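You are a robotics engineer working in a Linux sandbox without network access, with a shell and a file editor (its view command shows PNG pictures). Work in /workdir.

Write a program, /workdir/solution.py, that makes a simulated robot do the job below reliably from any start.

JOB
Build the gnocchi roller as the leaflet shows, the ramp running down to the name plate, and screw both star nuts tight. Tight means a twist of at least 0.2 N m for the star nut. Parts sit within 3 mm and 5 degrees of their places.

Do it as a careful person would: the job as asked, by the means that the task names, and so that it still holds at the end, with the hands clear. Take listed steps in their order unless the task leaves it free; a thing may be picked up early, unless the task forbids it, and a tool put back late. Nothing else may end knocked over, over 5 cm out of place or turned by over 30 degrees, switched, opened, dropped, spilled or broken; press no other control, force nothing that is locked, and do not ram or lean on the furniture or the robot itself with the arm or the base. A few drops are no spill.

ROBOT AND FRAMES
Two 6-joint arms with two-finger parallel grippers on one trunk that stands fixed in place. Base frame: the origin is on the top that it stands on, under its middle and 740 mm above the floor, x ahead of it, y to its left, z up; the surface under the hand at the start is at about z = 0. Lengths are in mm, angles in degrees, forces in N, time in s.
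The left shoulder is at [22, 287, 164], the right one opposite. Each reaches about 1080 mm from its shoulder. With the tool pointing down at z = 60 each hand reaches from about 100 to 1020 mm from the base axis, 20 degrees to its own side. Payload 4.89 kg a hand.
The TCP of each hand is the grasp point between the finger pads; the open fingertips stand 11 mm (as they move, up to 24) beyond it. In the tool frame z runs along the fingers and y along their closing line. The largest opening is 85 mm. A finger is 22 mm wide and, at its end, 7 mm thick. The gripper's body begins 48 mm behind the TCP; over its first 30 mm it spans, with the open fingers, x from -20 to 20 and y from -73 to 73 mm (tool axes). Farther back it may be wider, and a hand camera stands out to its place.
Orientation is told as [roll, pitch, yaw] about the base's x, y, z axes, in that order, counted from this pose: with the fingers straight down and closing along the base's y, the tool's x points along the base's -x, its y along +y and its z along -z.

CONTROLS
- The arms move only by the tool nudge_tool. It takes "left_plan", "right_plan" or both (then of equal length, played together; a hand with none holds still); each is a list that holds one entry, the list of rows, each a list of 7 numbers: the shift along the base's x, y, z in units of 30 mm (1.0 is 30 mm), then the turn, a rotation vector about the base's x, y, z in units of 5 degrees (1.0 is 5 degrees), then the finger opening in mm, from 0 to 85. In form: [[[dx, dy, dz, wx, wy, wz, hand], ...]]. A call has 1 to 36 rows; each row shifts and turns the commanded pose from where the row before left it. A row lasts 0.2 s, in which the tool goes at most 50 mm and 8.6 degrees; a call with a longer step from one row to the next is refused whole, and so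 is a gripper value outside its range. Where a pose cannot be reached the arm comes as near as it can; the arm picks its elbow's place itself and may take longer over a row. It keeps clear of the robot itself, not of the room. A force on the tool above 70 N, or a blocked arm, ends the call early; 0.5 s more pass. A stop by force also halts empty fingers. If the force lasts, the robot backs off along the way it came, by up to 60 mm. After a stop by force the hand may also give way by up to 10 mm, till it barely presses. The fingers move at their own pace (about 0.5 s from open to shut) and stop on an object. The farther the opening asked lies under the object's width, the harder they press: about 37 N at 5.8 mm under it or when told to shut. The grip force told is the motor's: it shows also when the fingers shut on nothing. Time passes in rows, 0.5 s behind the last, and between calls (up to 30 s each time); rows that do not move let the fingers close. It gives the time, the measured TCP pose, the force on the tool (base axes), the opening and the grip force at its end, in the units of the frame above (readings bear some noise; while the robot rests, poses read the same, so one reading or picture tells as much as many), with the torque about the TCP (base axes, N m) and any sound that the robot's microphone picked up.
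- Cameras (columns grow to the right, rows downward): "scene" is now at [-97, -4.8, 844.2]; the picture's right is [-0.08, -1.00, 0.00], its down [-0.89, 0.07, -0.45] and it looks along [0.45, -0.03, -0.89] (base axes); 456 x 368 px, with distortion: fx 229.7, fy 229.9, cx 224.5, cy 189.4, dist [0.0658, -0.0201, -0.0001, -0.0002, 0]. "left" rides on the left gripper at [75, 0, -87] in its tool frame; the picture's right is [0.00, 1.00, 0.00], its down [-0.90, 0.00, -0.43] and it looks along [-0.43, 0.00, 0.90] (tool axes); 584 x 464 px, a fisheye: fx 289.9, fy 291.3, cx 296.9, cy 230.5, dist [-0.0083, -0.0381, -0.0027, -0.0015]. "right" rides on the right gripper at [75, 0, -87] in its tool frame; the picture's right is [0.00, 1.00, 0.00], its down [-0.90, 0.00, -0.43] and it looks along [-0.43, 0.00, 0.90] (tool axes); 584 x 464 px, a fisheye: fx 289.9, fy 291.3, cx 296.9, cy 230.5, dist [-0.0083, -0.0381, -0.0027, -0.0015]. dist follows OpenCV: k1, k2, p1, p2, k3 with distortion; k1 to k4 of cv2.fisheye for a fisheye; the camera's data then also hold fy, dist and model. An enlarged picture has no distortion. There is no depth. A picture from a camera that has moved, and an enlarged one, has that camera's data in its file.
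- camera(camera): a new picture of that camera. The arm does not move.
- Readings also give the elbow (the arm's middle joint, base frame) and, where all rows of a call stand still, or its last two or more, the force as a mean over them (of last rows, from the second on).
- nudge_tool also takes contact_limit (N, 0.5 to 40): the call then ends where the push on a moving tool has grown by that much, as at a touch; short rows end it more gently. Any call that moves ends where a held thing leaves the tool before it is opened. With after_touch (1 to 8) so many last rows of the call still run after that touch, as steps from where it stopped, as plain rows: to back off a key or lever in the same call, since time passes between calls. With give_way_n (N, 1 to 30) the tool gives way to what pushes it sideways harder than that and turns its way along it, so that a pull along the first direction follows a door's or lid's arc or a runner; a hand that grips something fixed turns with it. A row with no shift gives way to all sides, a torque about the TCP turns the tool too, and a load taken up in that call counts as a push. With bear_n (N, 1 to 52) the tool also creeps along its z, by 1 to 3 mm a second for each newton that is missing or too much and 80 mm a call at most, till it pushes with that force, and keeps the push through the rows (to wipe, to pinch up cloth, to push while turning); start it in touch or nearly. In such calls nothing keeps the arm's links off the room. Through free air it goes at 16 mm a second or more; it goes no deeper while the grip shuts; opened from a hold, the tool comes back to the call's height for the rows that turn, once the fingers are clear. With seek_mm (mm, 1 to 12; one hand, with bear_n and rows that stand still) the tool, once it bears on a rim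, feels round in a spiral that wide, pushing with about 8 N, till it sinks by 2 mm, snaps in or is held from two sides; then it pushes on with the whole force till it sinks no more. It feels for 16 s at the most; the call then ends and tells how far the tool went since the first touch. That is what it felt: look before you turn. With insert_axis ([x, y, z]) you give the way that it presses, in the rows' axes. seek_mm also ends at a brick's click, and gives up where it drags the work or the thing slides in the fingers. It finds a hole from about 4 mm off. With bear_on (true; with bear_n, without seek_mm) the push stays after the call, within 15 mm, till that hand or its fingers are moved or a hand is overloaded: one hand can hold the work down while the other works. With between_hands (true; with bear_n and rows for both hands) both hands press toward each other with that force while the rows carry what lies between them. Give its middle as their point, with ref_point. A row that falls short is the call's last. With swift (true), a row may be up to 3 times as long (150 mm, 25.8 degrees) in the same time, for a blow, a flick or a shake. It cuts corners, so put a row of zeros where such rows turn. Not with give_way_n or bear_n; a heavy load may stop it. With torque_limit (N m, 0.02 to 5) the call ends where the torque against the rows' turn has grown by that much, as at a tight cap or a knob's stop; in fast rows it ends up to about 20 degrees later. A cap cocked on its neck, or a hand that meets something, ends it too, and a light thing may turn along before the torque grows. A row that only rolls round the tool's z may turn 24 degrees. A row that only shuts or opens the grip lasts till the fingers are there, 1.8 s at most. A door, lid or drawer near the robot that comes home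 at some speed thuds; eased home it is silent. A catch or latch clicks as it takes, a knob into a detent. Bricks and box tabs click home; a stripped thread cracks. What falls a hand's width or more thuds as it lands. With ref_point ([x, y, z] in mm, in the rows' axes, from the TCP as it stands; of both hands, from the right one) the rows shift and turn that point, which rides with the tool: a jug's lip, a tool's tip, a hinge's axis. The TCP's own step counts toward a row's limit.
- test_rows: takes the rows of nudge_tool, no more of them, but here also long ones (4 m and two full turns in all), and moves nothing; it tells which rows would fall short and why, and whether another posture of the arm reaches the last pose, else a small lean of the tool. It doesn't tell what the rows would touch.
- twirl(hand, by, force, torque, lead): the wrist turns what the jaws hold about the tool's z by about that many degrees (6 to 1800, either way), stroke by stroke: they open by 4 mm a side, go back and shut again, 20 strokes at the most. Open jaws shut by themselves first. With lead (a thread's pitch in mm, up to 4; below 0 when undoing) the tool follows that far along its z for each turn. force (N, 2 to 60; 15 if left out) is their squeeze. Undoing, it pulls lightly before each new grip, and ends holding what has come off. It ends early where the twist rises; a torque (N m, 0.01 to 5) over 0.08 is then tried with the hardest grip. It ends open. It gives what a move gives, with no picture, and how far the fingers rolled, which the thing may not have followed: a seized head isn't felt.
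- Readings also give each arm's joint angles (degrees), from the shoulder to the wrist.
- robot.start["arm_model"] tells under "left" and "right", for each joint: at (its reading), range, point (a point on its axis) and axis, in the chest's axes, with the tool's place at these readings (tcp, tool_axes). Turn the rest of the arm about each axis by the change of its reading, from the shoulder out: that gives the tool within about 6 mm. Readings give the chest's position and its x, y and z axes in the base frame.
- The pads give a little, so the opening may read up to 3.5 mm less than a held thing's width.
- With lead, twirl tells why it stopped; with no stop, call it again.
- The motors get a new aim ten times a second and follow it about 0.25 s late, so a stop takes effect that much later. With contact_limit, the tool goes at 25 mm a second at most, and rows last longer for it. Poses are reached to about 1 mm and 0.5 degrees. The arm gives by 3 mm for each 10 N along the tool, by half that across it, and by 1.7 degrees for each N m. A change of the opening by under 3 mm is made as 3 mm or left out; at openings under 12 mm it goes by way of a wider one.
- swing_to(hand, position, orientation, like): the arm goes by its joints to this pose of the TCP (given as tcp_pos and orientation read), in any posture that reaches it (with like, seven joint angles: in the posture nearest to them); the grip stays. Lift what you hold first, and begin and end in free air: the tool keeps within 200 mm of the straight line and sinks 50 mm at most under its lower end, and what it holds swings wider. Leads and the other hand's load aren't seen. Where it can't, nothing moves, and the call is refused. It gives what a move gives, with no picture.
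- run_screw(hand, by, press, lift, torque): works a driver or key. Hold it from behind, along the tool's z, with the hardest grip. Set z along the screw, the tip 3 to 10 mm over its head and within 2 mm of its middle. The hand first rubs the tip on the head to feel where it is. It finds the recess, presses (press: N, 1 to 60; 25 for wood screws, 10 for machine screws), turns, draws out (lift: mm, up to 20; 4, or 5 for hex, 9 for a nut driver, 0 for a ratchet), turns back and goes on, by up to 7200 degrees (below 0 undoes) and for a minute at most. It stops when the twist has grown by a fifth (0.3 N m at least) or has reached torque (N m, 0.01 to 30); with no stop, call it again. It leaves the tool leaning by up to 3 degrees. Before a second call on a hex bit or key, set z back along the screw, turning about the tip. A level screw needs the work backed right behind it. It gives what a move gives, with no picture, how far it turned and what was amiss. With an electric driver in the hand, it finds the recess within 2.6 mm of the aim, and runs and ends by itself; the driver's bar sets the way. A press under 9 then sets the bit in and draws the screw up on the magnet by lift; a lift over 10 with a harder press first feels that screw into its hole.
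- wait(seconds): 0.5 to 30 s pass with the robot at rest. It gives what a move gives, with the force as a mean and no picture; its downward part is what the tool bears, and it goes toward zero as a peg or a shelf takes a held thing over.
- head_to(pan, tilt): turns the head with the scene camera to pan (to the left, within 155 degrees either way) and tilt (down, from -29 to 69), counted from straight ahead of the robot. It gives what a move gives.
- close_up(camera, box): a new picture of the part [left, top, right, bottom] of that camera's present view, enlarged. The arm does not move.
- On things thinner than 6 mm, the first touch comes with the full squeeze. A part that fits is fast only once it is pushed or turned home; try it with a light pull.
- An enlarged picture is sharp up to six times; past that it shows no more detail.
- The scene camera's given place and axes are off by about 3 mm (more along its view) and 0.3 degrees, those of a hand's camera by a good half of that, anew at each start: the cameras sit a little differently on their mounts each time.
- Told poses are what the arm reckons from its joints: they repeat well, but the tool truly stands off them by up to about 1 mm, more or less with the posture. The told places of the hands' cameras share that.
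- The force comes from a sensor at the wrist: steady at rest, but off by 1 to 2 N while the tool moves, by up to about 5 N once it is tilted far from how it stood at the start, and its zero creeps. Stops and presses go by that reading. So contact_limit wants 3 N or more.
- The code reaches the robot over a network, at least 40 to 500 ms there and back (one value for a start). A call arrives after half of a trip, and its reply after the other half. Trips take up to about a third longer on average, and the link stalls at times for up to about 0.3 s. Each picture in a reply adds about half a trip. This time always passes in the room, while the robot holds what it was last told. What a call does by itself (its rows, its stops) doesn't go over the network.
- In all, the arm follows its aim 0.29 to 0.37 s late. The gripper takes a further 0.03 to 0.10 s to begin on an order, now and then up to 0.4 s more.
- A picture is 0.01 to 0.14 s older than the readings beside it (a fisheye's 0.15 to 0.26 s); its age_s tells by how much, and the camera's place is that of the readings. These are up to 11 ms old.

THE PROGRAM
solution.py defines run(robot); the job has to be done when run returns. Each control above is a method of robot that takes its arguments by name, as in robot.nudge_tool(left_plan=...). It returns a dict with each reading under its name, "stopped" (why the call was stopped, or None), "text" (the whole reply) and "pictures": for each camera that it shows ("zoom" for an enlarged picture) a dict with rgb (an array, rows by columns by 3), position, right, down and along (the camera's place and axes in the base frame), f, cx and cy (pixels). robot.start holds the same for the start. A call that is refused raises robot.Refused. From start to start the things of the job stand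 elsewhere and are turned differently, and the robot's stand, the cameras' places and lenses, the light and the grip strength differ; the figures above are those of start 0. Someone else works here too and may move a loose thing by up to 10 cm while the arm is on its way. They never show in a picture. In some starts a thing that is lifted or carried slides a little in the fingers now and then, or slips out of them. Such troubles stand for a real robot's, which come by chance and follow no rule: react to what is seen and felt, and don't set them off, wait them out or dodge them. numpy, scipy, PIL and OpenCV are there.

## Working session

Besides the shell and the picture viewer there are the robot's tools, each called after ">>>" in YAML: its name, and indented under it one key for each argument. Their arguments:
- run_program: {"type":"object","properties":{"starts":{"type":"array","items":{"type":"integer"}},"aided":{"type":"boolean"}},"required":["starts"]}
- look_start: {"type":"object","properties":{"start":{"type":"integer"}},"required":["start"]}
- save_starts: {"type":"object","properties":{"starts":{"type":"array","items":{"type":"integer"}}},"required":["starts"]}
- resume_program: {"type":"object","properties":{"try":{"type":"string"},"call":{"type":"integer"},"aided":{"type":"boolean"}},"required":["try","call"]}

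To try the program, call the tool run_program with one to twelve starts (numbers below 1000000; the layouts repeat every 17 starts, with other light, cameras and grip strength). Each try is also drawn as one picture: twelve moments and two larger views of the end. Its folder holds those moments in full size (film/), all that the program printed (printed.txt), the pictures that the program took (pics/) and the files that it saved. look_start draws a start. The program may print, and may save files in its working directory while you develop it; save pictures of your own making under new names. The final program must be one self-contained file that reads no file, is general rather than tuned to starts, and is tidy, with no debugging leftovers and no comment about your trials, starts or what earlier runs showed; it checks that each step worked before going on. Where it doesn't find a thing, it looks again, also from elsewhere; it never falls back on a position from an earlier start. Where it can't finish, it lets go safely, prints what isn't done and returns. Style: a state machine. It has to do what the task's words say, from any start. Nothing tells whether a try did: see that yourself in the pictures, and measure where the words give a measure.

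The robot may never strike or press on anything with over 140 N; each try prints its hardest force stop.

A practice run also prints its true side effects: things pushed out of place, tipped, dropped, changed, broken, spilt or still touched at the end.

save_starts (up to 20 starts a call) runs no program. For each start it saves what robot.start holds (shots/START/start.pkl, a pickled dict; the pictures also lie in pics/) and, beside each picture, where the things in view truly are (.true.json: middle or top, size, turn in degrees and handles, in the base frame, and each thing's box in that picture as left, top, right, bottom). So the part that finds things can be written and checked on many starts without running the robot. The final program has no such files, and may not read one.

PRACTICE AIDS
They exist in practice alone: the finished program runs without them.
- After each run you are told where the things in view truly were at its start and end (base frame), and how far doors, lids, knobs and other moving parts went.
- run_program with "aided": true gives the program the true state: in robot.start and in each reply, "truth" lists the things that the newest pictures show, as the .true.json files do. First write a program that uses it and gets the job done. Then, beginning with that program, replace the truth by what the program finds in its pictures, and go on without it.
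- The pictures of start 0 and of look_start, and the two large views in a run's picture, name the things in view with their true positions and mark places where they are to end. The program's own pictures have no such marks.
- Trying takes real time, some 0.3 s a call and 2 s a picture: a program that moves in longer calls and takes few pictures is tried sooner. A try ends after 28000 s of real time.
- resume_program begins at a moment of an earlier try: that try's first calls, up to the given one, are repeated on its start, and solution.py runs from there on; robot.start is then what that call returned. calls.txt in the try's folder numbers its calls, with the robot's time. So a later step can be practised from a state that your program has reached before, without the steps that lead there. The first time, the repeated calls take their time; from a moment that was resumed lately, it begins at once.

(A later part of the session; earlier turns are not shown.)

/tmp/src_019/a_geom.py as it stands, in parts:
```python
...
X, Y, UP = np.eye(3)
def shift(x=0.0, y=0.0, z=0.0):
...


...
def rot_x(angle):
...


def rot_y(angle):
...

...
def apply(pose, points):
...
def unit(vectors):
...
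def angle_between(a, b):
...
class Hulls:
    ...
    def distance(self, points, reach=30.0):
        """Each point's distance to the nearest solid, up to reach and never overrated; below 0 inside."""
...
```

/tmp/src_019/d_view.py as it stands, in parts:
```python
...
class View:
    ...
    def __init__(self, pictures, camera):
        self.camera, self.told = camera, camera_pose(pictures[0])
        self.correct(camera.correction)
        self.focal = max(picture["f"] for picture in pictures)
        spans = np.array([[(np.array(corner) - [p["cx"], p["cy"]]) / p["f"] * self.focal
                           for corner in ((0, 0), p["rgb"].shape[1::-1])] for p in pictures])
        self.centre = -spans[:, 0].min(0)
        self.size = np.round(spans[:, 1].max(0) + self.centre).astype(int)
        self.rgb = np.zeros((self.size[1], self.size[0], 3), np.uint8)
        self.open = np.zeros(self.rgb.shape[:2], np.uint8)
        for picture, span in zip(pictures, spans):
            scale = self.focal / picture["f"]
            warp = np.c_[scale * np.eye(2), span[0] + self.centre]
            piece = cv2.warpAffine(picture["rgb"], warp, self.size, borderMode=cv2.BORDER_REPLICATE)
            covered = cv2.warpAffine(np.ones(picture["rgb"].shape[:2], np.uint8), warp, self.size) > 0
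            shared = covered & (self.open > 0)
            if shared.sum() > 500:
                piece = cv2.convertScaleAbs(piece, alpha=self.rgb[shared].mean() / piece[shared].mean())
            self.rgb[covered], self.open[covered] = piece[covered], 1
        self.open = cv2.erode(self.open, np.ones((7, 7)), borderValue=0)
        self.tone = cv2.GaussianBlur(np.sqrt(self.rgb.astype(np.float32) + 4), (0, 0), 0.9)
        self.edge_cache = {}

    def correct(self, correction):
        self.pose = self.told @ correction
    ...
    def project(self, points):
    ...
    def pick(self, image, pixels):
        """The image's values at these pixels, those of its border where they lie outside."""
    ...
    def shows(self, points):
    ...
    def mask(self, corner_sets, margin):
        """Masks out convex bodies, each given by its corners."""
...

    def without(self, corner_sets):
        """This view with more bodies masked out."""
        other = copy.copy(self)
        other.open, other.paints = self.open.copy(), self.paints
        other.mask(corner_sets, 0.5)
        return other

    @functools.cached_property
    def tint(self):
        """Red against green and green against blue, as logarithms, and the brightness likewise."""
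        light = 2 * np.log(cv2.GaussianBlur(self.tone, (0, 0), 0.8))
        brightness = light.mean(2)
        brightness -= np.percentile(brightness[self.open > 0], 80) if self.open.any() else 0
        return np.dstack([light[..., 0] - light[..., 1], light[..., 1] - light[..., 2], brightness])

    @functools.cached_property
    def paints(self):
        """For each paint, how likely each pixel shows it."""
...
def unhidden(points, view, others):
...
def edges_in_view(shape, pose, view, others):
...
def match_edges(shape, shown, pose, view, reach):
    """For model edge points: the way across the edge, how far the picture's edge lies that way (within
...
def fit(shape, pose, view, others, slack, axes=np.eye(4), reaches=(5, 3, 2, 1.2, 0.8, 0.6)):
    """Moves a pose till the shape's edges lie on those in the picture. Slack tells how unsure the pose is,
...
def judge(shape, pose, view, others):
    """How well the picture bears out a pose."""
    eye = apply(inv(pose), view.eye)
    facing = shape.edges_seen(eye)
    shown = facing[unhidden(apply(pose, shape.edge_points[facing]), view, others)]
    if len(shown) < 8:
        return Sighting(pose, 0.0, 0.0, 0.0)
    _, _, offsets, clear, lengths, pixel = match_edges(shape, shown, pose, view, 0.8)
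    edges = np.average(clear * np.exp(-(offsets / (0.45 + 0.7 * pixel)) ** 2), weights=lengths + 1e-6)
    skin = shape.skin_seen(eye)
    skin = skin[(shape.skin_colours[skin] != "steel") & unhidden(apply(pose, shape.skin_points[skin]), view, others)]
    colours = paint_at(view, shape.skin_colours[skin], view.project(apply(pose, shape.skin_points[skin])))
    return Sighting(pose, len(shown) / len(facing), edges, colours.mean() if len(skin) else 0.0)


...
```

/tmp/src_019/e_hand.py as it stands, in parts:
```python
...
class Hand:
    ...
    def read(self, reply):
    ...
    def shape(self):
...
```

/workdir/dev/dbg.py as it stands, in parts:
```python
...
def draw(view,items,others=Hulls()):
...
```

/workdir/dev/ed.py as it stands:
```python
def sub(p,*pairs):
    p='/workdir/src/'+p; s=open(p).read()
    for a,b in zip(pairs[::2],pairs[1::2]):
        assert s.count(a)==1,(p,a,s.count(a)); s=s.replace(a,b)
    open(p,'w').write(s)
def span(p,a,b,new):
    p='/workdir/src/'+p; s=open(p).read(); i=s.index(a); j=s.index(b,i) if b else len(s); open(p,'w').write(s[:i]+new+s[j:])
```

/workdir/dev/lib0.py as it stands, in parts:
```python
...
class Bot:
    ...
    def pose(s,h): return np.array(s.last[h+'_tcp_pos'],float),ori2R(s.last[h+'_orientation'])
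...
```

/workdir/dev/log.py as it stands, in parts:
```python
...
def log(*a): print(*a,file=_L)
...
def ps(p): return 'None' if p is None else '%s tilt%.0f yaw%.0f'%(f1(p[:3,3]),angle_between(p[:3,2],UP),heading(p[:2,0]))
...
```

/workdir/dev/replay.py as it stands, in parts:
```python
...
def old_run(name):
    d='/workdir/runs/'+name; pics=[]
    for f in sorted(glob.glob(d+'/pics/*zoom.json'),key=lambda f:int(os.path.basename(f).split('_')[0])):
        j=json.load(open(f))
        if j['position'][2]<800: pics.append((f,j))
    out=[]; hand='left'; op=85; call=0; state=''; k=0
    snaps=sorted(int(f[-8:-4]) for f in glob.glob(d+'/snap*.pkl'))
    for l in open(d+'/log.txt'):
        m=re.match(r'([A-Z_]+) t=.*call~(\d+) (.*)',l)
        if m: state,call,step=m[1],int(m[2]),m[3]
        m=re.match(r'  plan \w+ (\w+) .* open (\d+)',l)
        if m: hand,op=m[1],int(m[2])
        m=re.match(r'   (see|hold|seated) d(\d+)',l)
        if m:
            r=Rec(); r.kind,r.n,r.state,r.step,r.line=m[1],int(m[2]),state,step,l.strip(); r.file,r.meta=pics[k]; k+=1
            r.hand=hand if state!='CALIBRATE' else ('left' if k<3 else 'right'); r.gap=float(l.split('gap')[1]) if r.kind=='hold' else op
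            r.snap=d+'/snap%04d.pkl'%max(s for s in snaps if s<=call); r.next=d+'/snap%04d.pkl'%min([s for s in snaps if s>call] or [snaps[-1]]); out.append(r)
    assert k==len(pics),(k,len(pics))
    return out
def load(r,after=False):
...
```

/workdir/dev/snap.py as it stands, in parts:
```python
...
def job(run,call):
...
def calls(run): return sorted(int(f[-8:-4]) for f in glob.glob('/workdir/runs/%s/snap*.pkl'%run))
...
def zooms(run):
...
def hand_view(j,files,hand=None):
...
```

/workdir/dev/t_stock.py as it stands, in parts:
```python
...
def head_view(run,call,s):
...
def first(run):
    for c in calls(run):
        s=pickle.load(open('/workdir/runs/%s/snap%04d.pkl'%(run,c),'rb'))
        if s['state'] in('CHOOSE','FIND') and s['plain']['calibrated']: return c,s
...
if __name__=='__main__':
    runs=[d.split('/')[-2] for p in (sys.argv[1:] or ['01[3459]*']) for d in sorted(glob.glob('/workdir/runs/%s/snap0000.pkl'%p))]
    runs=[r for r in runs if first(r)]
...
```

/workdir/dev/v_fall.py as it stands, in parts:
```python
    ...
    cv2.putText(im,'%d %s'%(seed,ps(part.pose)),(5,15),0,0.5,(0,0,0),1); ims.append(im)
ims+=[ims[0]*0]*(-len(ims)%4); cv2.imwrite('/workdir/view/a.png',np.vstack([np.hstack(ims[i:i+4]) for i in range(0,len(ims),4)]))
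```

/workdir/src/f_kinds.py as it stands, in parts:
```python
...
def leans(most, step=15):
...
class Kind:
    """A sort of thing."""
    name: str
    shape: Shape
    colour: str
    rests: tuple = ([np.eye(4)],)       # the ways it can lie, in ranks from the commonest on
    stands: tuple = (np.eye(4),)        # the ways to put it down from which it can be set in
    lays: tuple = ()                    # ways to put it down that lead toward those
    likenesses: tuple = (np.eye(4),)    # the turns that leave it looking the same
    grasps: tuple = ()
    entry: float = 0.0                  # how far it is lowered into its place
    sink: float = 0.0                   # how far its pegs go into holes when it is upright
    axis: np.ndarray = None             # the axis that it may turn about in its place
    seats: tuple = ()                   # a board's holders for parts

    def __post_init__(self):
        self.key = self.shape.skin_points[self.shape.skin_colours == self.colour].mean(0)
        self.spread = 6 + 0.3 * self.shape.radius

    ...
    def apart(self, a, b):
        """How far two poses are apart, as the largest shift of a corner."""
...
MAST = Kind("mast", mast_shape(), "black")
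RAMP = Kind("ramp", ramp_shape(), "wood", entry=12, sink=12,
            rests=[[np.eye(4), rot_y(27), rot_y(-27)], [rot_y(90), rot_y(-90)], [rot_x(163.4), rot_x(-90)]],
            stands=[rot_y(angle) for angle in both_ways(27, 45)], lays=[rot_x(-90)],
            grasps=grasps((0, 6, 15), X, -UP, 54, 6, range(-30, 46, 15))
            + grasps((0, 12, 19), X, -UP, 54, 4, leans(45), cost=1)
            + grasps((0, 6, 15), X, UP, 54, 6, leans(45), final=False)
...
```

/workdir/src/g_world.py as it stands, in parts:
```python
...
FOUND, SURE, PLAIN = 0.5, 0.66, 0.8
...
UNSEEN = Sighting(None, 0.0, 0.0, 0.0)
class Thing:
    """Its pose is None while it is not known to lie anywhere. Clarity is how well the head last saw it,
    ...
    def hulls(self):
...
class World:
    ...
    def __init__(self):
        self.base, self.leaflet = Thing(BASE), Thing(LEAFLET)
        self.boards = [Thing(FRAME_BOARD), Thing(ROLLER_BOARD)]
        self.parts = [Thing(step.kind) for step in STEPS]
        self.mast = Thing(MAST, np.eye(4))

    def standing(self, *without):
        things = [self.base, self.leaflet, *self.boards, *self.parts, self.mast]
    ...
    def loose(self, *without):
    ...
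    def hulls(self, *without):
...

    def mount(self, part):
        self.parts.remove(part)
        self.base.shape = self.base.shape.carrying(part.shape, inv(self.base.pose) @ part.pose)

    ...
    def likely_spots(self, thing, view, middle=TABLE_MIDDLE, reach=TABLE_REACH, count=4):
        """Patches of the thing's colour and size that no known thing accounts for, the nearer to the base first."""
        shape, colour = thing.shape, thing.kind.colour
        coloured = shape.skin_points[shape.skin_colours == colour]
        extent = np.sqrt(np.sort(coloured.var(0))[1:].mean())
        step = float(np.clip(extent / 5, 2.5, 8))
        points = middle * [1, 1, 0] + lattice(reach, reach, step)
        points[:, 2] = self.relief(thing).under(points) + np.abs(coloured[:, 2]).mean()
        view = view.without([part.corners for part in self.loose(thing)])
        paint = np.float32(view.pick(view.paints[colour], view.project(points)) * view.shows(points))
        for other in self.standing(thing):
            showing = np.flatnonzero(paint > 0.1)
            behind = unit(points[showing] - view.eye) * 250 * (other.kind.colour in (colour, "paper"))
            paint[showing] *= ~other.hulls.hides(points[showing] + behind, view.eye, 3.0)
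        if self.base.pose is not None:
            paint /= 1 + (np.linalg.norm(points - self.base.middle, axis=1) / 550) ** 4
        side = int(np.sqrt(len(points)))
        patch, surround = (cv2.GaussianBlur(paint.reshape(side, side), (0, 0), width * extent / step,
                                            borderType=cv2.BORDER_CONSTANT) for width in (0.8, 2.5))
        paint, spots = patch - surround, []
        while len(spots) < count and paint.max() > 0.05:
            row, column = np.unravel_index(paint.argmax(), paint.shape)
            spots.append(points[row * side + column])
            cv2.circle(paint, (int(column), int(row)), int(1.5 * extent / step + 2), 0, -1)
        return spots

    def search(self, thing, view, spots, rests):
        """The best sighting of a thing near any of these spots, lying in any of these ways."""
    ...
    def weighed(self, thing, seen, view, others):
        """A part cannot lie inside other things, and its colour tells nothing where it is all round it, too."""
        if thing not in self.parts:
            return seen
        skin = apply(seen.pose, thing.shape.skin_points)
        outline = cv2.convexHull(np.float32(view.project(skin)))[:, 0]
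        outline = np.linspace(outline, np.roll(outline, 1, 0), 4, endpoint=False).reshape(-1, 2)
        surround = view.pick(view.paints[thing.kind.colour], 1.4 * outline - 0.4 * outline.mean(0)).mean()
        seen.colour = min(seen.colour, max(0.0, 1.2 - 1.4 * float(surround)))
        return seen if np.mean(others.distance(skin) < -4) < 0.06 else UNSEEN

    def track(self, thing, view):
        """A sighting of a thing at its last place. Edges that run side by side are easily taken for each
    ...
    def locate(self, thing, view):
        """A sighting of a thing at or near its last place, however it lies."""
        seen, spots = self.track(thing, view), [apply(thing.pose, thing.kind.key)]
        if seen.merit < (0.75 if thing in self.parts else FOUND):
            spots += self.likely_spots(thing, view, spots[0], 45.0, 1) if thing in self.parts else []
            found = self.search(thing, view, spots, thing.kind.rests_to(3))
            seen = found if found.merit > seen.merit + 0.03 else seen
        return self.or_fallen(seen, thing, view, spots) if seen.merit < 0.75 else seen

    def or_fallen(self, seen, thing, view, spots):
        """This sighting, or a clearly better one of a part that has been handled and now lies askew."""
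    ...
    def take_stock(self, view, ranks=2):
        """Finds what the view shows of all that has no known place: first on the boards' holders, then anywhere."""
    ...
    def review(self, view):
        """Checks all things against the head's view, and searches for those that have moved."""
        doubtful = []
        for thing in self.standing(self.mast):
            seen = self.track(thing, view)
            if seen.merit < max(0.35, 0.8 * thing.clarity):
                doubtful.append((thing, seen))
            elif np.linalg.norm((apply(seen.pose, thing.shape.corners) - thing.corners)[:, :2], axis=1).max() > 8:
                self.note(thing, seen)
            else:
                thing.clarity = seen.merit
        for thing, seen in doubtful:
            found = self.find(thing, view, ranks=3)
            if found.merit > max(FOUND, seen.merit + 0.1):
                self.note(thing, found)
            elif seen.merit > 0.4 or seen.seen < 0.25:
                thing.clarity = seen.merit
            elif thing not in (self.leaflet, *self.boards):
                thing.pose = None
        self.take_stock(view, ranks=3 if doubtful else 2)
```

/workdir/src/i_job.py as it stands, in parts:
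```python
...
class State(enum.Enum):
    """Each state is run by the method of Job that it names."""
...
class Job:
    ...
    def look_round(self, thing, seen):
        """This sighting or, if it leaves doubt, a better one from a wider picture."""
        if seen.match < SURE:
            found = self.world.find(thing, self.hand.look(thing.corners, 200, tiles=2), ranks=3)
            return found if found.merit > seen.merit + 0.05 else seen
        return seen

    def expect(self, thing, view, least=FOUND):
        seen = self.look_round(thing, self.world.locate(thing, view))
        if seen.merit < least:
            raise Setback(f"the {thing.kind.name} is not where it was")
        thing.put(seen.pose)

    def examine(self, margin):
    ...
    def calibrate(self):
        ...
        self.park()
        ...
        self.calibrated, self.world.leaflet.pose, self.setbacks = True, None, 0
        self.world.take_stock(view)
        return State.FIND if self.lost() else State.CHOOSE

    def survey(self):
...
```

```bash
cd /workdir && cp -r src /tmp/src_021 && cat > /tmp/diff.py <<'EOF'
__name__='x'
exec(open('/workdir/dev/t_stock.py').read())
def pair(run,call):
    c,s=first(run); a=head_view(run,c,s)
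    s2=pickle.load(open('/workdir/runs/%s/snap%04d.pkl'%(run,call),'rb')); return a,head_view(run,call,s2)
ims=[]
for run,call in (('021_start31',535),('019_start40',None)):
    if call is None:
        L=open('/workdir/runs/%s/log.txt'%run).read(); i=L.index('note side frame [324.3'); call=int(re.search(r'call~(\d+)',L[i:])[1])
    a,b=pair(run,call); print(a.size,b.size,a.focal)
    la,lb=(2*np.log(cv2.GaussianBlur(v.tone,(0,0),1.5)) for v in (a,b))
    d=lb-la; m=(a.open>0)&(b.open>0); print(np.median(d[m],axis=0)); d-=np.median(d[m],axis=0)
    br=d.mean(2); ch=np.linalg.norm(d-br[...,None],axis=2); print(np.percentile(np.abs(br[m]),[50,90,99]),np.percentile(ch[m],[50,90,99]))
    vis=np.dstack([np.clip(ch*2000,0,255),np.clip(br*600,0,255),np.clip(-br*600,0,255)]).astype(np.uint8)*m[...,None]
    ims.append(np.hstack([b.rgb[...,::-1],vis]))
w=max(i.shape[1] for i in ims); im=np.vstack([cv2.copyMakeBorder(i,0,0,0,w-i.shape[1],0) for i in ims]); s=2000/im.shape[1]
cv2.imwrite('/workdir/view/a.png',cv2.resize(im,None,fx=s,fy=s,interpolation=cv2.INTER_AREA))
EOF
rm -f view/a.png; python3 /tmp/diff.py
```

```text
[1779 1106] [1779 1106] 1169.9
[0. 0. 0.]
[0.01 0.07 0.81] [0.01 0.02 0.31]
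[1791 1118] [1791 1118] 1178.5
[0. 0. 0.]
[0.   0.02 0.83] [0.   0.01 0.35]
```

View /workdir/view/a.png

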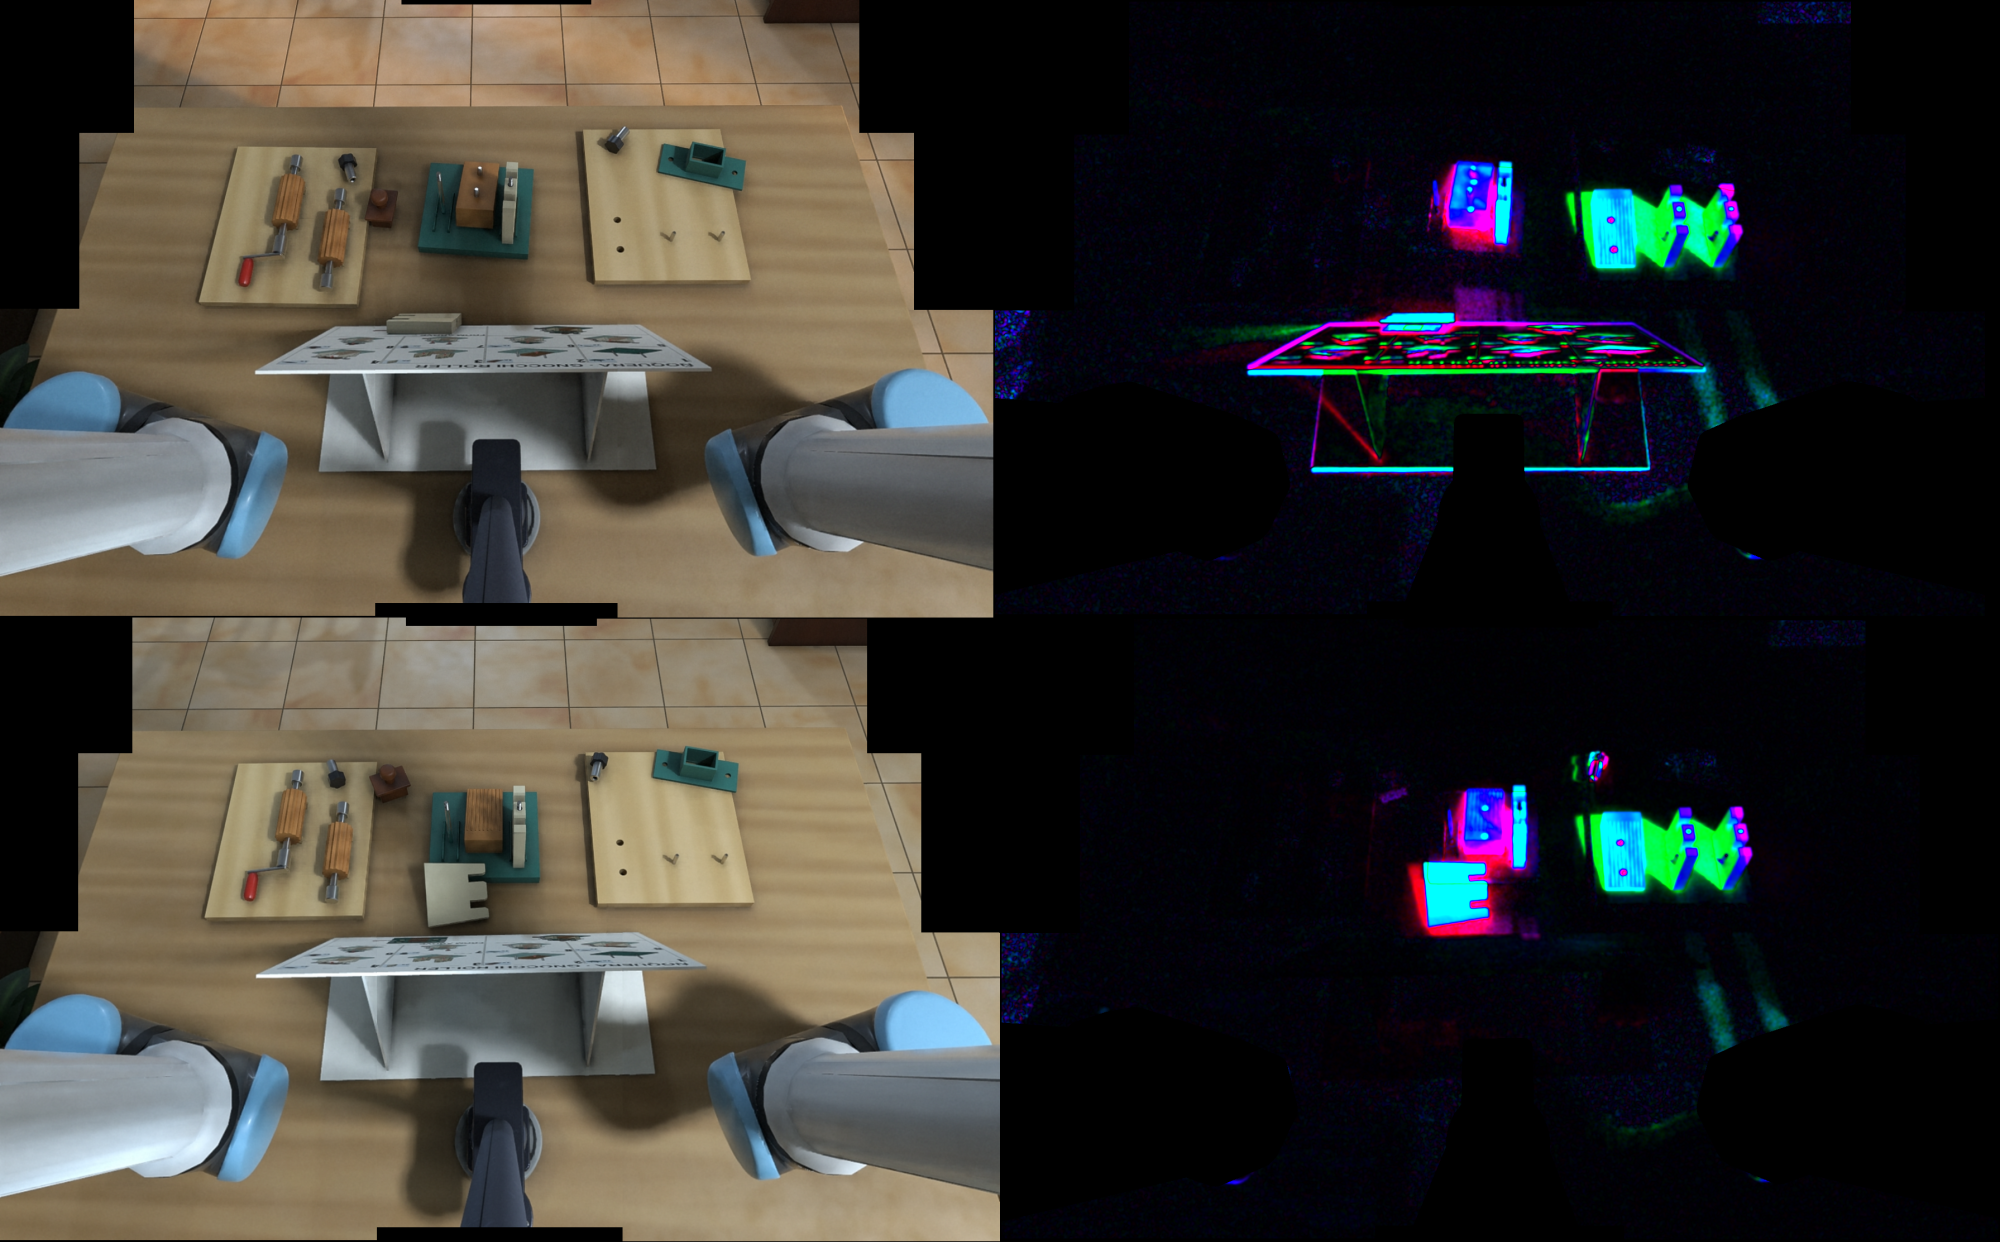

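```bash
cd /workdir && cat > /tmp/bal.py <<'EOF'
__name__='x'
exec(open('/workdir/dev/t_stock.py').read())
def scores(shape,pose,view,others):
    shown=edges_in_view(shape,pose,view,others)
    if len(shown)<8: return None
    pts,across,offsets,clear,lengths,pixel=match_edges(shape,shown,pose,view,0.8)
    s=clear*np.exp(-(offsets/(0.45+0.7*pixel))**2); w=lengths+1e-6; w/=w.sum(); mean=s@w
    n=unit(view.project(pts+across)-view.project(pts)); out=[mean]
    for eps in (0.02,0.08):
        A=(n.T*w)@n+eps*np.eye(2); S=(n.T*w*s)@n+eps*mean*np.eye(2); out.append(np.sqrt(max(0,np.linalg.det(S)/np.linalg.det(A))))
    return out
def one(run):
    Z=zooms(run); rows=[]
    for c in calls(run):
        s=pickle.load(open('/workdir/runs/%s/snap%04d.pkl'%(run,c),'rb'))
        if s['state']=='GRASP':
            j,s=job(run,c); z=max(k for k in Z if k<=c)
            if z-1 in Z: continue
            v=hand_view(j,[Z[z]]); r=scores(j.part.shape,j.part.pose,v,j.world.hulls(j.part))
            if r: rows.append(('hand',j.part.kind.name,run,c,r))
    c,s=first(run); j,s=job(run,c); v=head_view(run,c,s)
    for t in j.world.standing(j.world.mast):
        r=scores(t.shape,t.pose,v,j.world.hulls(t))
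        if r: rows.append(('head',t.kind.name,run,c,r))
    return rows
runs=[d.split('/')[-2] for p in ['019*','021_start3[14]','021_start27'] for d in sorted(glob.glob('/workdir/runs/%s/snap0000.pkl'%p))]
R=[r for run in runs for r in one(run)]
for k in sorted({r[:2] for r in R}):
    a=np.array([r[4] for r in R if r[:2]==k]); print(k,len(a),'med',np.median(a,0),'min',a.min(0))
for r in R:
    if r[4][1]<0.62 and r[0]=='hand' or r[4][0]-r[4][1]>0.06: print(r[:4],np.array(r[4]))
EOF
OMP_NUM_THREADS=1 python3 /tmp/bal.py
```

```text
('hand', 'crank roller') 7 med [0.76 0.76 0.76] min [0.71 0.71 0.71]
('hand', 'dough pusher') 12 med [0.86 0.86 0.86] min [0.76 0.77 0.76]
('hand', 'hopper') 10 med [0.9 0.9 0.9] min [0.85 0.84 0.84]
('hand', 'plain roller') 7 med [0.73 0.72 0.72] min [0.67 0.63 0.64]
('hand', 'ramp') 28 med [0.87 0.86 0.86] min [0.66 0.64 0.65]
('hand', 'side frame') 32 med [0.94 0.94 0.94] min [0.72 0.43 0.57]
('hand', 'star nut') 27 med [0.86 0.87 0.87] min [0.72 0.72 0.72]
('head', 'base') 11 med [0.76 0.76 0.76] min [0.71 0.71 0.71]
('head', 'crank roller') 10 med [0.7 0.7 0.7] min [0.62 0.61 0.61]
('head', 'dough pusher') 11 med [0.73 0.73 0.73] min [0.68 0.67 0.67]
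('head', 'hopper') 11 med [0.83 0.81 0.81] min [0.71 0.72 0.72]
('head', 'leaflet') 11 med [0.72 0.7  0.7 ] min [0.54 0.49 0.5 ]
('head', 'plain roller') 10 med [0.76 0.76 0.76] min [0.66 0.67 0.67]
('head', 'ramp') 10 med [0.89 0.89 0.89] min [0.8  0.77 0.78]
('head', 'roller board') 10 med [0.79 0.79 0.79] min [0.67 0.67 0.67]
('head', 'side frame') 21 med [0.84 0.84 0.84] min [0.47 0.31 0.36]
('head', 'side frame board') 10 med [0.69 0.69 0.69] min [0.6  0.59 0.59]
('head', 'star nut') 21 med [0.79 0.79 0.79] min [0.69 0.71 0.7 ]
('head', 'leaflet', '019_start45', 38) [0.66 0.59 0.61]
('head', 'side frame', '019_start50', 39) [0.47 0.31 0.36]
('hand', 'side frame', '021_start31', 554) [0.72 0.43 0.57]
```

```bash
cd /workdir && cat > /tmp/e1.py <<'EOF'
exec(open('/workdir/dev/ed.py').read())
sub('d_view.py','''    _, _, offsets, clear, lengths, pixel = match_edges(shape, shown, pose, view, 0.8)
    edges = np.average(clear * np.exp(-(offsets / (0.45 + 0.7 * pixel)) ** 2), weights=lengths + 1e-6)
''','''    points, across, offsets, clear, lengths, pixel = match_edges(shape, shown, pose, view, 0.8)
    ways = unit(view.project(points + across) - view.project(points))
    borne_out, all_edges = ((ways.T * weights) @ ways + 0.02 * weights.sum() * np.eye(2) for weights in (
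        lengths * clear * np.exp(-(offsets / (0.45 + 0.7 * pixel)) ** 2), lengths + 1e-6))
    edges = np.sqrt(np.linalg.det(borne_out) / np.linalg.det(all_edges))
''','''    """How well the picture bears out a pose."""''','''    """How well the picture bears out a pose. Edges of all directions count alike, so that one long line in the
    picture does not pass for a thing."""''',
'''        self.edge_cache = {}

    def correct''','''        self.changed = None
        self.edge_cache = {}

    def correct''',
'''    @functools.cached_property
    def tint(self):''','''    def compare(self, tone, shown):
        """Marks where this view differs from an earlier one from the same place, or where that showed nothing."""
        ratios = cv2.GaussianBlur(2 * np.log(self.tone / tone), (0, 0), 1.2)
        ratios -= np.median(ratios[self.open > 0], axis=0)
        brightness = ratios.mean(2, keepdims=True)
        self.changed = (np.linalg.norm(ratios - brightness, axis=2) > 0.05) | (np.abs(brightness[..., 0]) > 0.15)
        self.changed |= shown == 0

    def is_new(self, points):
        """Which points may show something that has not been there before."""
        return np.ones(len(points), bool) if self.changed is None else self.pick(self.changed, self.project(points))

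    @functools.cached_property
    def tint(self):''')
EOF
python3 /tmp/e1.py; cat > /tmp/dbl.py <<'EOF'
__name__='x'
exec(open('/workdir/dev/t_stock.py').read())
FLIP=shift(y=-81.9)@rot_x(8.3)@rot_y(180)@rot_x(-8.3)@shift(y=81.9)
for run in [d.split('/')[-2] for p in ['019*','021*'] for d in sorted(glob.glob('/workdir/runs/%s/snap0000.pkl'%p))]:
    Z=zooms(run); n=0
    for c in calls(run):
        s=pickle.load(open('/workdir/runs/%s/snap%04d.pkl'%(run,c),'rb'))
        if s['state']=='GRASP' and s['steps']==9:
            j,s=job(run,c); z=max(k for k in Z if k<=c); n+=1
            if z-1 in Z or n>3 and c<380: continue
            out=[]
            for zz in (max(k for k in Z if k<z),z):
                if zz-1 in Z: continue
                v=hand_view(j,[Z[zz]]); p=j.part.pose
                for q in (p,p@FLIP):
                    j.part.pose=q; r=j.world.track(j.part,v); out.append('%.2f(%.2f) t%3.0f z%3.0f'%(r.merit,r.edges,angle_between(r.pose[:3,2],UP),r.pose[2,3]))
                j.part.pose=p
            print(run,c,' | '.join(out))
EOF
OMP_NUM_THREADS=1 python3 /tmp/dbl.py
```

```text
019_start36 47 0.86(0.83) t  1 z 15 | 0.72(0.63) t164 z 38 | 0.83(0.78) t  1 z 16 | 0.75(0.66) t162 z 39
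019_start39 47 0.88(0.85) t  0 z 15 | 0.79(0.72) t164 z 40 | 0.88(0.85) t  0 z 16 | 0.82(0.76) t161 z 40
019_start40 47 0.91(0.89) t  0 z 15 | 0.81(0.75) t163 z 40 | 0.89(0.85) t  1 z 15 | 0.75(0.66) t164 z 38
019_start40 75 0.91(0.88) t  1 z 15 | 0.74(0.65) t164 z 38 | 0.89(0.86) t  1 z 15 | 0.75(0.67) t163 z 38
019_start45 47 0.91(0.88) t  1 z 15 | 0.75(0.66) t164 z 37 | 0.89(0.85) t  1 z 15 | 0.82(0.77) t162 z 39
019_start49 47 0.87(0.84) t  0 z 15 | 0.82(0.77) t163 z 39 | 0.82(0.77) t  2 z 15 | 0.83(0.79) t163 z 39
019_start50 59 0.87(0.84) t  1 z 15 | 0.79(0.71) t163 z 40 | 0.86(0.82) t  1 z 16 | 0.75(0.66) t164 z 39
019_start68 45 0.89(0.86) t  0 z 15 | 0.82(0.76) t163 z 40 | 0.87(0.84) t  1 z 16 | 0.84(0.79) t163 z 40
019_start78 47 0.90(0.87) t  1 z 15 | 0.83(0.77) t157 z 36 | 0.90(0.88) t  1 z 15 | 0.82(0.77) t163 z 39
021_start21 45 0.84(0.86) t  1 z 15 | 0.80(0.80) t162 z 40 | 0.84(0.85) t  1 z 15 | 0.81(0.81) t163 z 39
021_start23 45 0.89(0.87) t  1 z 17 | 0.79(0.72) t163 z 40 | 0.87(0.83) t  1 z 15 | 0.82(0.77) t161 z 40
021_start23 84 0.89(0.86) t162 z 46 | 0.80(0.75) t  8 z 25 | 0.91(0.89) t162 z 46 | 0.80(0.75) t  7 z 24
021_start23 112 0.89(0.86) t164 z 38 | 0.74(0.67) t  0 z 14 | 0.89(0.88) t164 z 38 | 0.67(0.57) t  0 z 15
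021_start23 385 0.89(0.86) t164 z 38 | 0.73(0.67) t  0 z 14 | 0.89(0.87) t164 z 38 | 0.68(0.58) t  0 z 17
021_start27 45 0.83(0.77) t  1 z 16 | 0.80(0.73) t163 z 40 | 0.84(0.79) t  2 z 16 | 0.83(0.78) t161 z 40
021_start27 76 0.74(0.64) t  2 z  3 | 0.75(0.66) t163 z 25 | 0.74(0.64) t  2 z  3 | 0.75(0.66) t164 z 27
021_start29 45 0.90(0.87) t  1 z 15 | 0.75(0.65) t164 z 37 | 0.89(0.87) t  1 z 15 | 0.76(0.67) t164 z 37
021_start29 83 0.91(0.89) t169 z 40 | 0.76(0.67) t 22 z 16 | 0.94(0.92) t169 z 40 | 0.77(0.70) t 21 z 16
021_start29 113 0.91(0.89) t163 z 37 | 0.80(0.74) t  1 z 14 | 0.91(0.89) t163 z 38 | 0.85(0.81) t  1 z 14
021_start29 381 0.90(0.89) t164 z 38 | 0.73(0.66) t  1 z 13 | 0.89(0.88) t164 z 38 | 0.69(0.59) t  0 z 15
021_start31 45 0.92(0.90) t  1 z 15 | 0.75(0.65) t164 z 38 | 0.89(0.86) t  1 z 15 | 0.83(0.78) t163 z 39
021_start31 76 0.88(0.85) t163 z 39 | 0.74(0.68) t  1 z 14 | 0.93(0.91) t163 z 39 | 0.73(0.65) t  1 z 14
021_start31 105 0.89(0.87) t164 z 37 | 0.69(0.60) t  0 z 13 | 0.91(0.90) t164 z 38 | 0.69(0.60) t  1 z 17
021_start31 391 0.74(0.65) t  3 z 12 | 0.89(0.86) t163 z 39 | 0.79(0.72) t  2 z 13 | 0.88(0.86) t163 z 38
021_start34 43 0.88(0.84) t  1 z 16 | 0.75(0.66) t163 z 38 | 0.89(0.86) t  0 z 15 | 0.82(0.76) t163 z 39
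021_start34 81 0.89(0.87) t176 z 39 | 0.77(0.70) t 21 z 16 | 0.86(0.83) t176 z 39 | 0.76(0.69) t 20 z 16
021_start34 105 0.82(0.77) t 89 z 69 | 0.87(0.84) t106 z 73 | 0.88(0.85) t 89 z 69 | 0.88(0.85) t106 z 73
021_start36 45 0.83(0.78) t  1 z 14 | 0.72(0.63) t164 z 38 | 0.81(0.76) t  1 z 15 | 0.74(0.65) t164 z 38
021_start50 45 0.86(0.81) t  1 z 17 | 0.80(0.73) t164 z 40 | 0.87(0.83) t  1 z 16 | 0.81(0.75) t163 z 40
021_start50 73 0.89(0.87) t164 z 38 | 0.76(0.68) t  1 z 16 | 0.90(0.88) t163 z 39 | 0.72(0.63) t  1 z 16
021_start50 101 0.86(0.82) t164 z 38 | 0.70(0.62) t  1 z 13 | 0.88(0.85) t164 z 38 | 0.67(0.56) t  0 z 14
021_start50 389 0.84(0.79) t164 z 39 | 0.66(0.55) t  1 z 14 | 0.88(0.86) t164 z 38 | 0.67(0.56) t  1 z 15
021_start50 418 0.86(0.81) t164 z 38 | 0.68(0.57) t  0 z 14 | 0.89(0.86) t164 z 38 | 0.67(0.57) t  0 z 14
021_start50 447 0.86(0.82) t164 z 38 | 0.68(0.57) t  1 z 14 | 0.89(0.86) t164 z 38 | 0.67(0.56) t  1 z 14
```

```bash
cd /workdir && rm -f view/a.png; python3 dev/mont.py view/a.png 3 0.9 runs/021_start27/d009*.jpg runs/021_start27/d01[01]*.jpg
```

```text
(no output)
```

View /workdir/view/a.png

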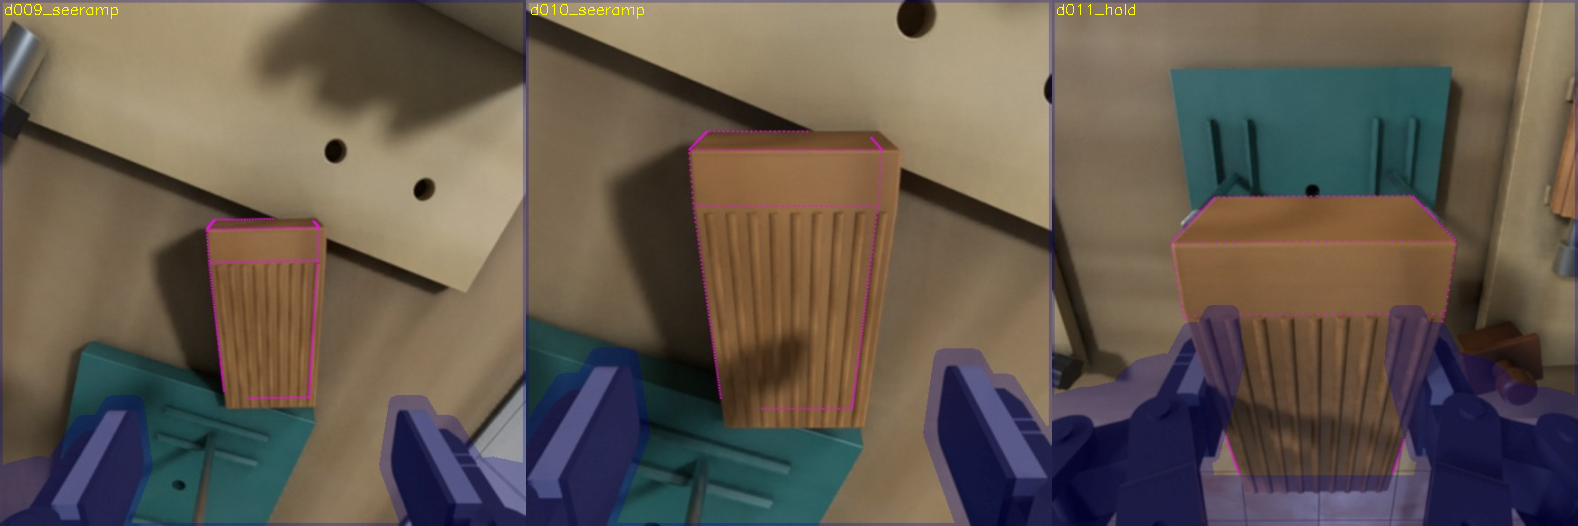

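```bash
cd /workdir && cat > /tmp/e2.py <<'EOF'
exec(open('/workdir/dev/ed.py').read())
sub('f_kinds.py','''    grasps: tuple = ()
''','''    doubles: tuple = (np.eye(4),)       # the turns that leave its outline much the same
    grasps: tuple = ()
''','''lays=[rot_x(-90)],
            grasps=grasps((0, 6, 15), X, -UP''','''lays=[rot_x(-90)],
            doubles=[np.eye(4), shift(y=-81.9) @ rot_x(16.6) @ rot_y(180) @ shift(y=81.9)],
            grasps=grasps((0, 6, 15), X, -UP''')
sub('g_world.py','''        self.mast = Thing(MAST, np.eye(4))
''','''        self.mast = Thing(MAST, np.eye(4))
        self.background = None    # the head's last view with nothing amiss, and where it showed no loose part
''','''        paint = np.float32(view.pick(view.paints[colour], view.project(points)) * view.shows(points))
        for other in self.standing(thing):
            showing = np.flatnonzero(paint > 0.1)
            behind = unit(points[showing] - view.eye) * 250 * (other.kind.colour in (colour, "paper"))
''','''        paint = np.float32(view.pick(view.paints[colour], view.project(points)) * view.shows(points))
        paint *= view.is_new(points) if thing in self.parts else 1
        misleading = [colour] + ["paper"] * (view.changed is None)
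        for other in self.standing(thing):
            showing = np.flatnonzero(paint > 0.1)
            behind = unit(points[showing] - view.eye) * 250 * (other.kind.colour in misleading)
''','''        """A part cannot lie inside other things, and its colour tells nothing where it is all round it, too."""
''','''        """A part cannot lie inside other things, nor have come where the picture is as before.
        Its colour tells nothing where that is all round it, too."""
''','''        return seen if np.mean(others.distance(skin) < -4) < 0.06 else UNSEEN
''','''        sunk = others.distance(apply(seen.pose, thing.shape.skin_points - 3 * thing.shape.skin_normals)) < -1
        shown = skin[unhidden(skin, view, others)]
        return seen if sunk.mean() < 0.06 and view.is_new(shown).sum() > 0.6 * len(shown) else UNSEEN
''','''        return self.or_fallen(seen, thing, view, spots) if seen.merit < 0.75 else seen
''','''        seen = self.or_fallen(seen, thing, view, spots) if seen.merit < 0.75 else seen
        return self.reconsidered(seen, thing, view) if thing.handled else seen

    def reconsidered(self, seen, thing, view):
        """A part that has fallen may lie nearer, farther or another way up than it seems to at first."""
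        others, sight = self.hulls(thing), unit(view.eye - apply(seen.pose, thing.shape.middle))
        poses = [shift(*step * sight) @ seen.pose @ double for step in leans(16, 8) for double in thing.kind.doubles]
        found = max((fit(thing.shape, pose, view, others, [5, 5, 4, 6, 6, 5]) for pose in poses), key=merit)
        return found if found.merit > seen.merit + 0.03 else seen
''','''        doubtful = []
''','''        doubtful = []
        if self.background:
            view.compare(*self.background)
''','''        self.take_stock(view, ranks=3 if doubtful else 2)
''','''        self.take_stock(view, ranks=3 if doubtful else 2)
        self.remember(view)

    def remember(self, view):
        """Keeps the head's view, if it shows all parts, to tell later what has changed."""
        if len(self.loose()) == len(self.parts):
            self.background = view.tone, view.without([part.corners for part in self.parts], 12).open
''')
sub('d_view.py','''    def without(self, corner_sets):''','''    def without(self, corner_sets, margin=0.5):''','other.mask(corner_sets, 0.5)','other.mask(corner_sets, margin)')
sub('i_job.py','''        self.world.take_stock(view)
        return State.FIND''','''        self.world.take_stock(view)
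        self.world.remember(view)
        return State.FIND''','''            return found if found.merit > seen.merit + 0.05 else seen''','''            return found if found.merit > max(SURE, seen.merit + 0.05) else seen''')
EOF
python3 /tmp/e2.py; grep -n "def leans" src/*.py; python3 - <<'EOF'
exec(open('/workdir/dev/common.py').read())
FLIP=shift(y=-81.9)@rot_x(8.3)@rot_y(180)@rot_x(-8.3)@shift(y=81.9); print(np.abs(FLIP-RAMP.doubles[1]).max())
EOF
```

```text
src/f_kinds.py:23:def leans(most, step=15):
1.447872094246964e-15
```

```bash
cd /workdir && cat > /tmp/e3.py <<'EOF'
exec(open('/workdir/dev/ed.py').read())
sub('g_world.py','''        self.background = None    # the head's last view with nothing amiss, and where it showed no loose part
''','''        self.background = None    # the head's last view with nothing amiss, and where it showed no loose part
        self.refuted = []         # points at which a part was expected in vain
''','''        sunk = others.distance(apply(seen.pose''','''        middle = apply(seen.pose, thing.shape.middle)
        seen.edges *= 0.8 ** sum(np.linalg.norm(point - middle) < 15 for point in self.refuted)
        sunk = others.distance(apply(seen.pose''','''    def mount(self, part):''','''    def forget(self, part):
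        self.refuted.append(part.middle)
        part.pose = None

    def mount(self, part):''')
sub('i_job.py','''        if seen.merit < least:
            raise''','''        if seen.merit < least:
            if thing in self.world.parts:
                self.world.forget(thing)
            raise''')
EOF
python3 /tmp/e3.py; cat > dev/t_review.py <<'EOF'
# t_review.py [patterns]: the head's review after setbacks, on saved views
_n=__name__; __name__='x'
exec(open('/workdir/dev/t_stock.py').read())
def S(run,c): return pickle.load(open('/workdir/runs/%s/snap%04d.pkl'%(run,c),'rb'))
def cases(run):
    C=calls(run); ss=[S(run,c) for c in C]; out=[]; back=None; L=open('/workdir/runs/%s/log.txt'%run).read()
    for i,(c,s) in enumerate(zip(C,ss)):
        if i and ss[i-1]['state'] in('SURVEY','CALIBRATE') and s['state'] in('CHOOSE','FIND'):
            if ss[i-1]['state']=='SURVEY' and back is not None and ss[i-1]['plain']['setbacks']>0 and len(out)<4: out.append((run,back,C[i-1],c,next((C[k] for k in range(i,len(C)) if ss[k]['state']=='GRASP'),None)))
            if ss[i-1]['state']=='CALIBRATE' or ss[i-1]['plain']['setbacks']==0: back=c
    return out
def one(a):
    run,back,c0,c1,g=a
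    try:
        jb,sb=job(run,back); vb=head_view(run,back,sb); jb.world.remember(vb); j,s=job(run,c0); w=j.world; w.background=jb.world.background
        v=head_view(run,c1,S(run,c1)); before=[t.pose for t in w.parts]; t0=time.process_time(); w.review(v); out=[]
        old=S(run,c1)['things'][4:]; tr=S(run,g)['things'][4:] if g else old
        for t,p,o,q in zip(w.parts,before,old,tr if len(tr)==len(old) else old):
            if t.pose is None: out.append('%s LOST (was %s)'%(t.kind.name,ps(o[1])))
            elif p is None or t.kind.apart(t.pose,p)>12: out.append('%s %s m%.2f old%s close%s'%(t.kind.name,ps(t.pose),t.clarity,*['-' if x[1] is None else '%.0f'%t.kind.apart(t.pose,x[1]) for x in(o,q)]))
        cv2.imwrite('/tmp/rev_%s_%d.jpg'%(run,c1),draw(v,[(t.shape,t.pose,'%s %.2f'%(t.kind.name,t.clarity)) for t in w.standing(w.mast)]))
        return '%s %d %.0fs %s'%(run,c1,time.process_time()-t0,' | '.join(out))
    except Exception as e:
        import traceback; return '%s %s'%(a,traceback.format_exc()[-300:])
if _n=='__main__':
    runs=[d.split('/')[-2] for p in sys.argv[1:] for d in sorted(glob.glob('/workdir/runs/%s/snap0000.pkl'%p))]
    with Pool(2) as P:
        for r in P.imap(one,[c for run in runs for c in cases(run)]): print(r,flush=True)
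EOF
export OMP_NUM_THREADS=1 OPENBLAS_NUM_THREADS=1; timeout 575 python3 dev/t_review.py '021*' '019*' '015*' '014*'
```

```text
Traceback (most recent call last):
  File "/workdir/dev/t_review.py", line 28, in <module>
    for r in P.imap(one,[c for run in runs for c in cases(run)]): print(r,flush=True)
             ~~~~~~^^^^^^^^^^^^^^^^^^^^^^^^^^^^^^^^^^^^^^^^^^^^^
_pickle.PicklingError: Can't pickle <function one at 0x7f9cc79822a0>: import of module 'x' failed
```

```bash
cd /workdir && python3 - <<'EOF'
s=open('dev/t_review.py').read().replace("exec(open('/workdir/dev/t_stock.py').read())","exec(open('/workdir/dev/t_stock.py').read()); __name__=_n")
open('dev/t_review.py','w').write(s)
EOF
export OMP_NUM_THREADS=1 OPENBLAS_NUM_THREADS=1; timeout 575 python3 dev/t_review.py '021*' '019*' '015*' '014*'
```

```text
021_start27 67 5s ramp [435.0 -123.6 4.0] tilt0 yaw-114 m0.77 old0 close13
021_start29 67 142s ramp [546.0 28.4 34.6] tilt169 yaw124 m0.87 old27 close6
021_start29 335 153s ramp [446.1 -192.0 37.0] tilt164 yaw90 m0.87 old0 close4
021_start31 67 12s ramp [389.1 -137.9 36.0] tilt163 yaw-36 m0.85 old0 close5
021_start31 382 5s ramp [451.8 -189.4 13.7] tilt0 yaw90 m0.70 old0 close4
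021_start31 461 7s side frame [393.8 -166.7 16.7] tilt0 yaw88 m0.89 old0 close2
021_start31 535 76s side frame [238.4 51.6 43.0] tilt94 yaw-180 m0.83 old243 close343
021_start34 65 168s ramp [480.3 -43.5 43.2] tilt176 yaw77 m0.84 old71 close6 | star nut [533.7 -44.8 20.4] tilt79 yaw54 m0.64 old40 close40
021_start34 196 7s side frame [409.0 -142.7 12.8] tilt74 yaw142 m0.82 old0 close0
021_start34 322 150s side frame LOST (was None) | star nut [528.5 -42.7 20.5] tilt82 yaw70 m0.63 old0 close0
021_start50 64 12s ramp [433.0 -148.4 37.7] tilt164 yaw-4 m0.83 old0 close3
019_start36 311 8s star nut [524.6 290.9 22.4] tilt76 yaw53 m0.78 old0 close0
019_start39 284 4s hopper [524.6 -186.1 19.3] tilt0 yaw85 m0.91 old0 close3
019_start40 66 6s ramp [392.4 -180.8 14.5] tilt0 yaw-90 m0.92 old0 close2
019_start40 178 8s side frame [397.1 -165.4 15.0] tilt0 yaw89 m0.90 old0 close2
019_start40 208 8s side frame [324.3 99.9 29.0] tilt93 yaw-147 m0.69 old0 close18
019_start40 236 3s 
019_start45 351 6s star nut [431.9 341.0 23.5] tilt79 yaw14 m0.77 old6 close6
019_start45 391 6s star nut [595.5 381.9 22.0] tilt78 yaw65 m0.76 old3 close3
019_start45 551 7s dough pusher [568.1 0.3 13.6] tilt77 yaw4 m0.81 old0 close3
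019_start49 481 3s dough pusher [459.1 253.5 15.0] tilt0 yaw156 m0.72 old0 close2
019_start50 165 13s side frame [380.3 -325.3 16.5] tilt0 yaw-90 m0.73 old0 close1 | plain roller [399.4 219.8 33.4] tilt0 yaw177 m0.79 old- close- | crank roller [463.5 292.2 32.9] tilt78 yaw177 m0.75 old- close-
019_start78 284 5s hopper [654.6 -150.0 15.5] tilt0 yaw121 m0.85 old0 close2
015_start42 474 7s dough pusher [573.3 145.9 13.7] tilt74 yaw-5 m0.73 old0 close3
015_start51 249 2s 
015_start61 112 7s side frame [453.7 -174.7 16.3] tilt0 yaw136 m0.72 old0 close1
014_start24 390 10s star nut [457.9 -287.7 21.7] tilt79 yaw-51 m0.67 old5 close6
014_start30 349 4s star nut [580.5 -85.4 15.0] tilt0 yaw26 m0.71 old0 close2
014_start32 324 2s 
014_start35 397 20s star nut [522.9 -157.7 22.2] tilt80 yaw134 m0.64 old3 close3
014_start35 457 3s star nut [530.6 -171.0 14.6] tilt0 yaw167 m0.77 old0 close3
```

```bash
cd /workdir && rm -f view/a.png; python3 - <<'EOF'
import cv2,numpy as np
a=cv2.imread('/tmp/rev_021_start34_322.jpg'); print(a.shape)
cv2.imwrite('/workdir/view/a.png',cv2.resize(a[0:700,600:1600],None,fx=1.6,fy=1.6))
EOF
```

```text
(1094, 1757, 3)
```

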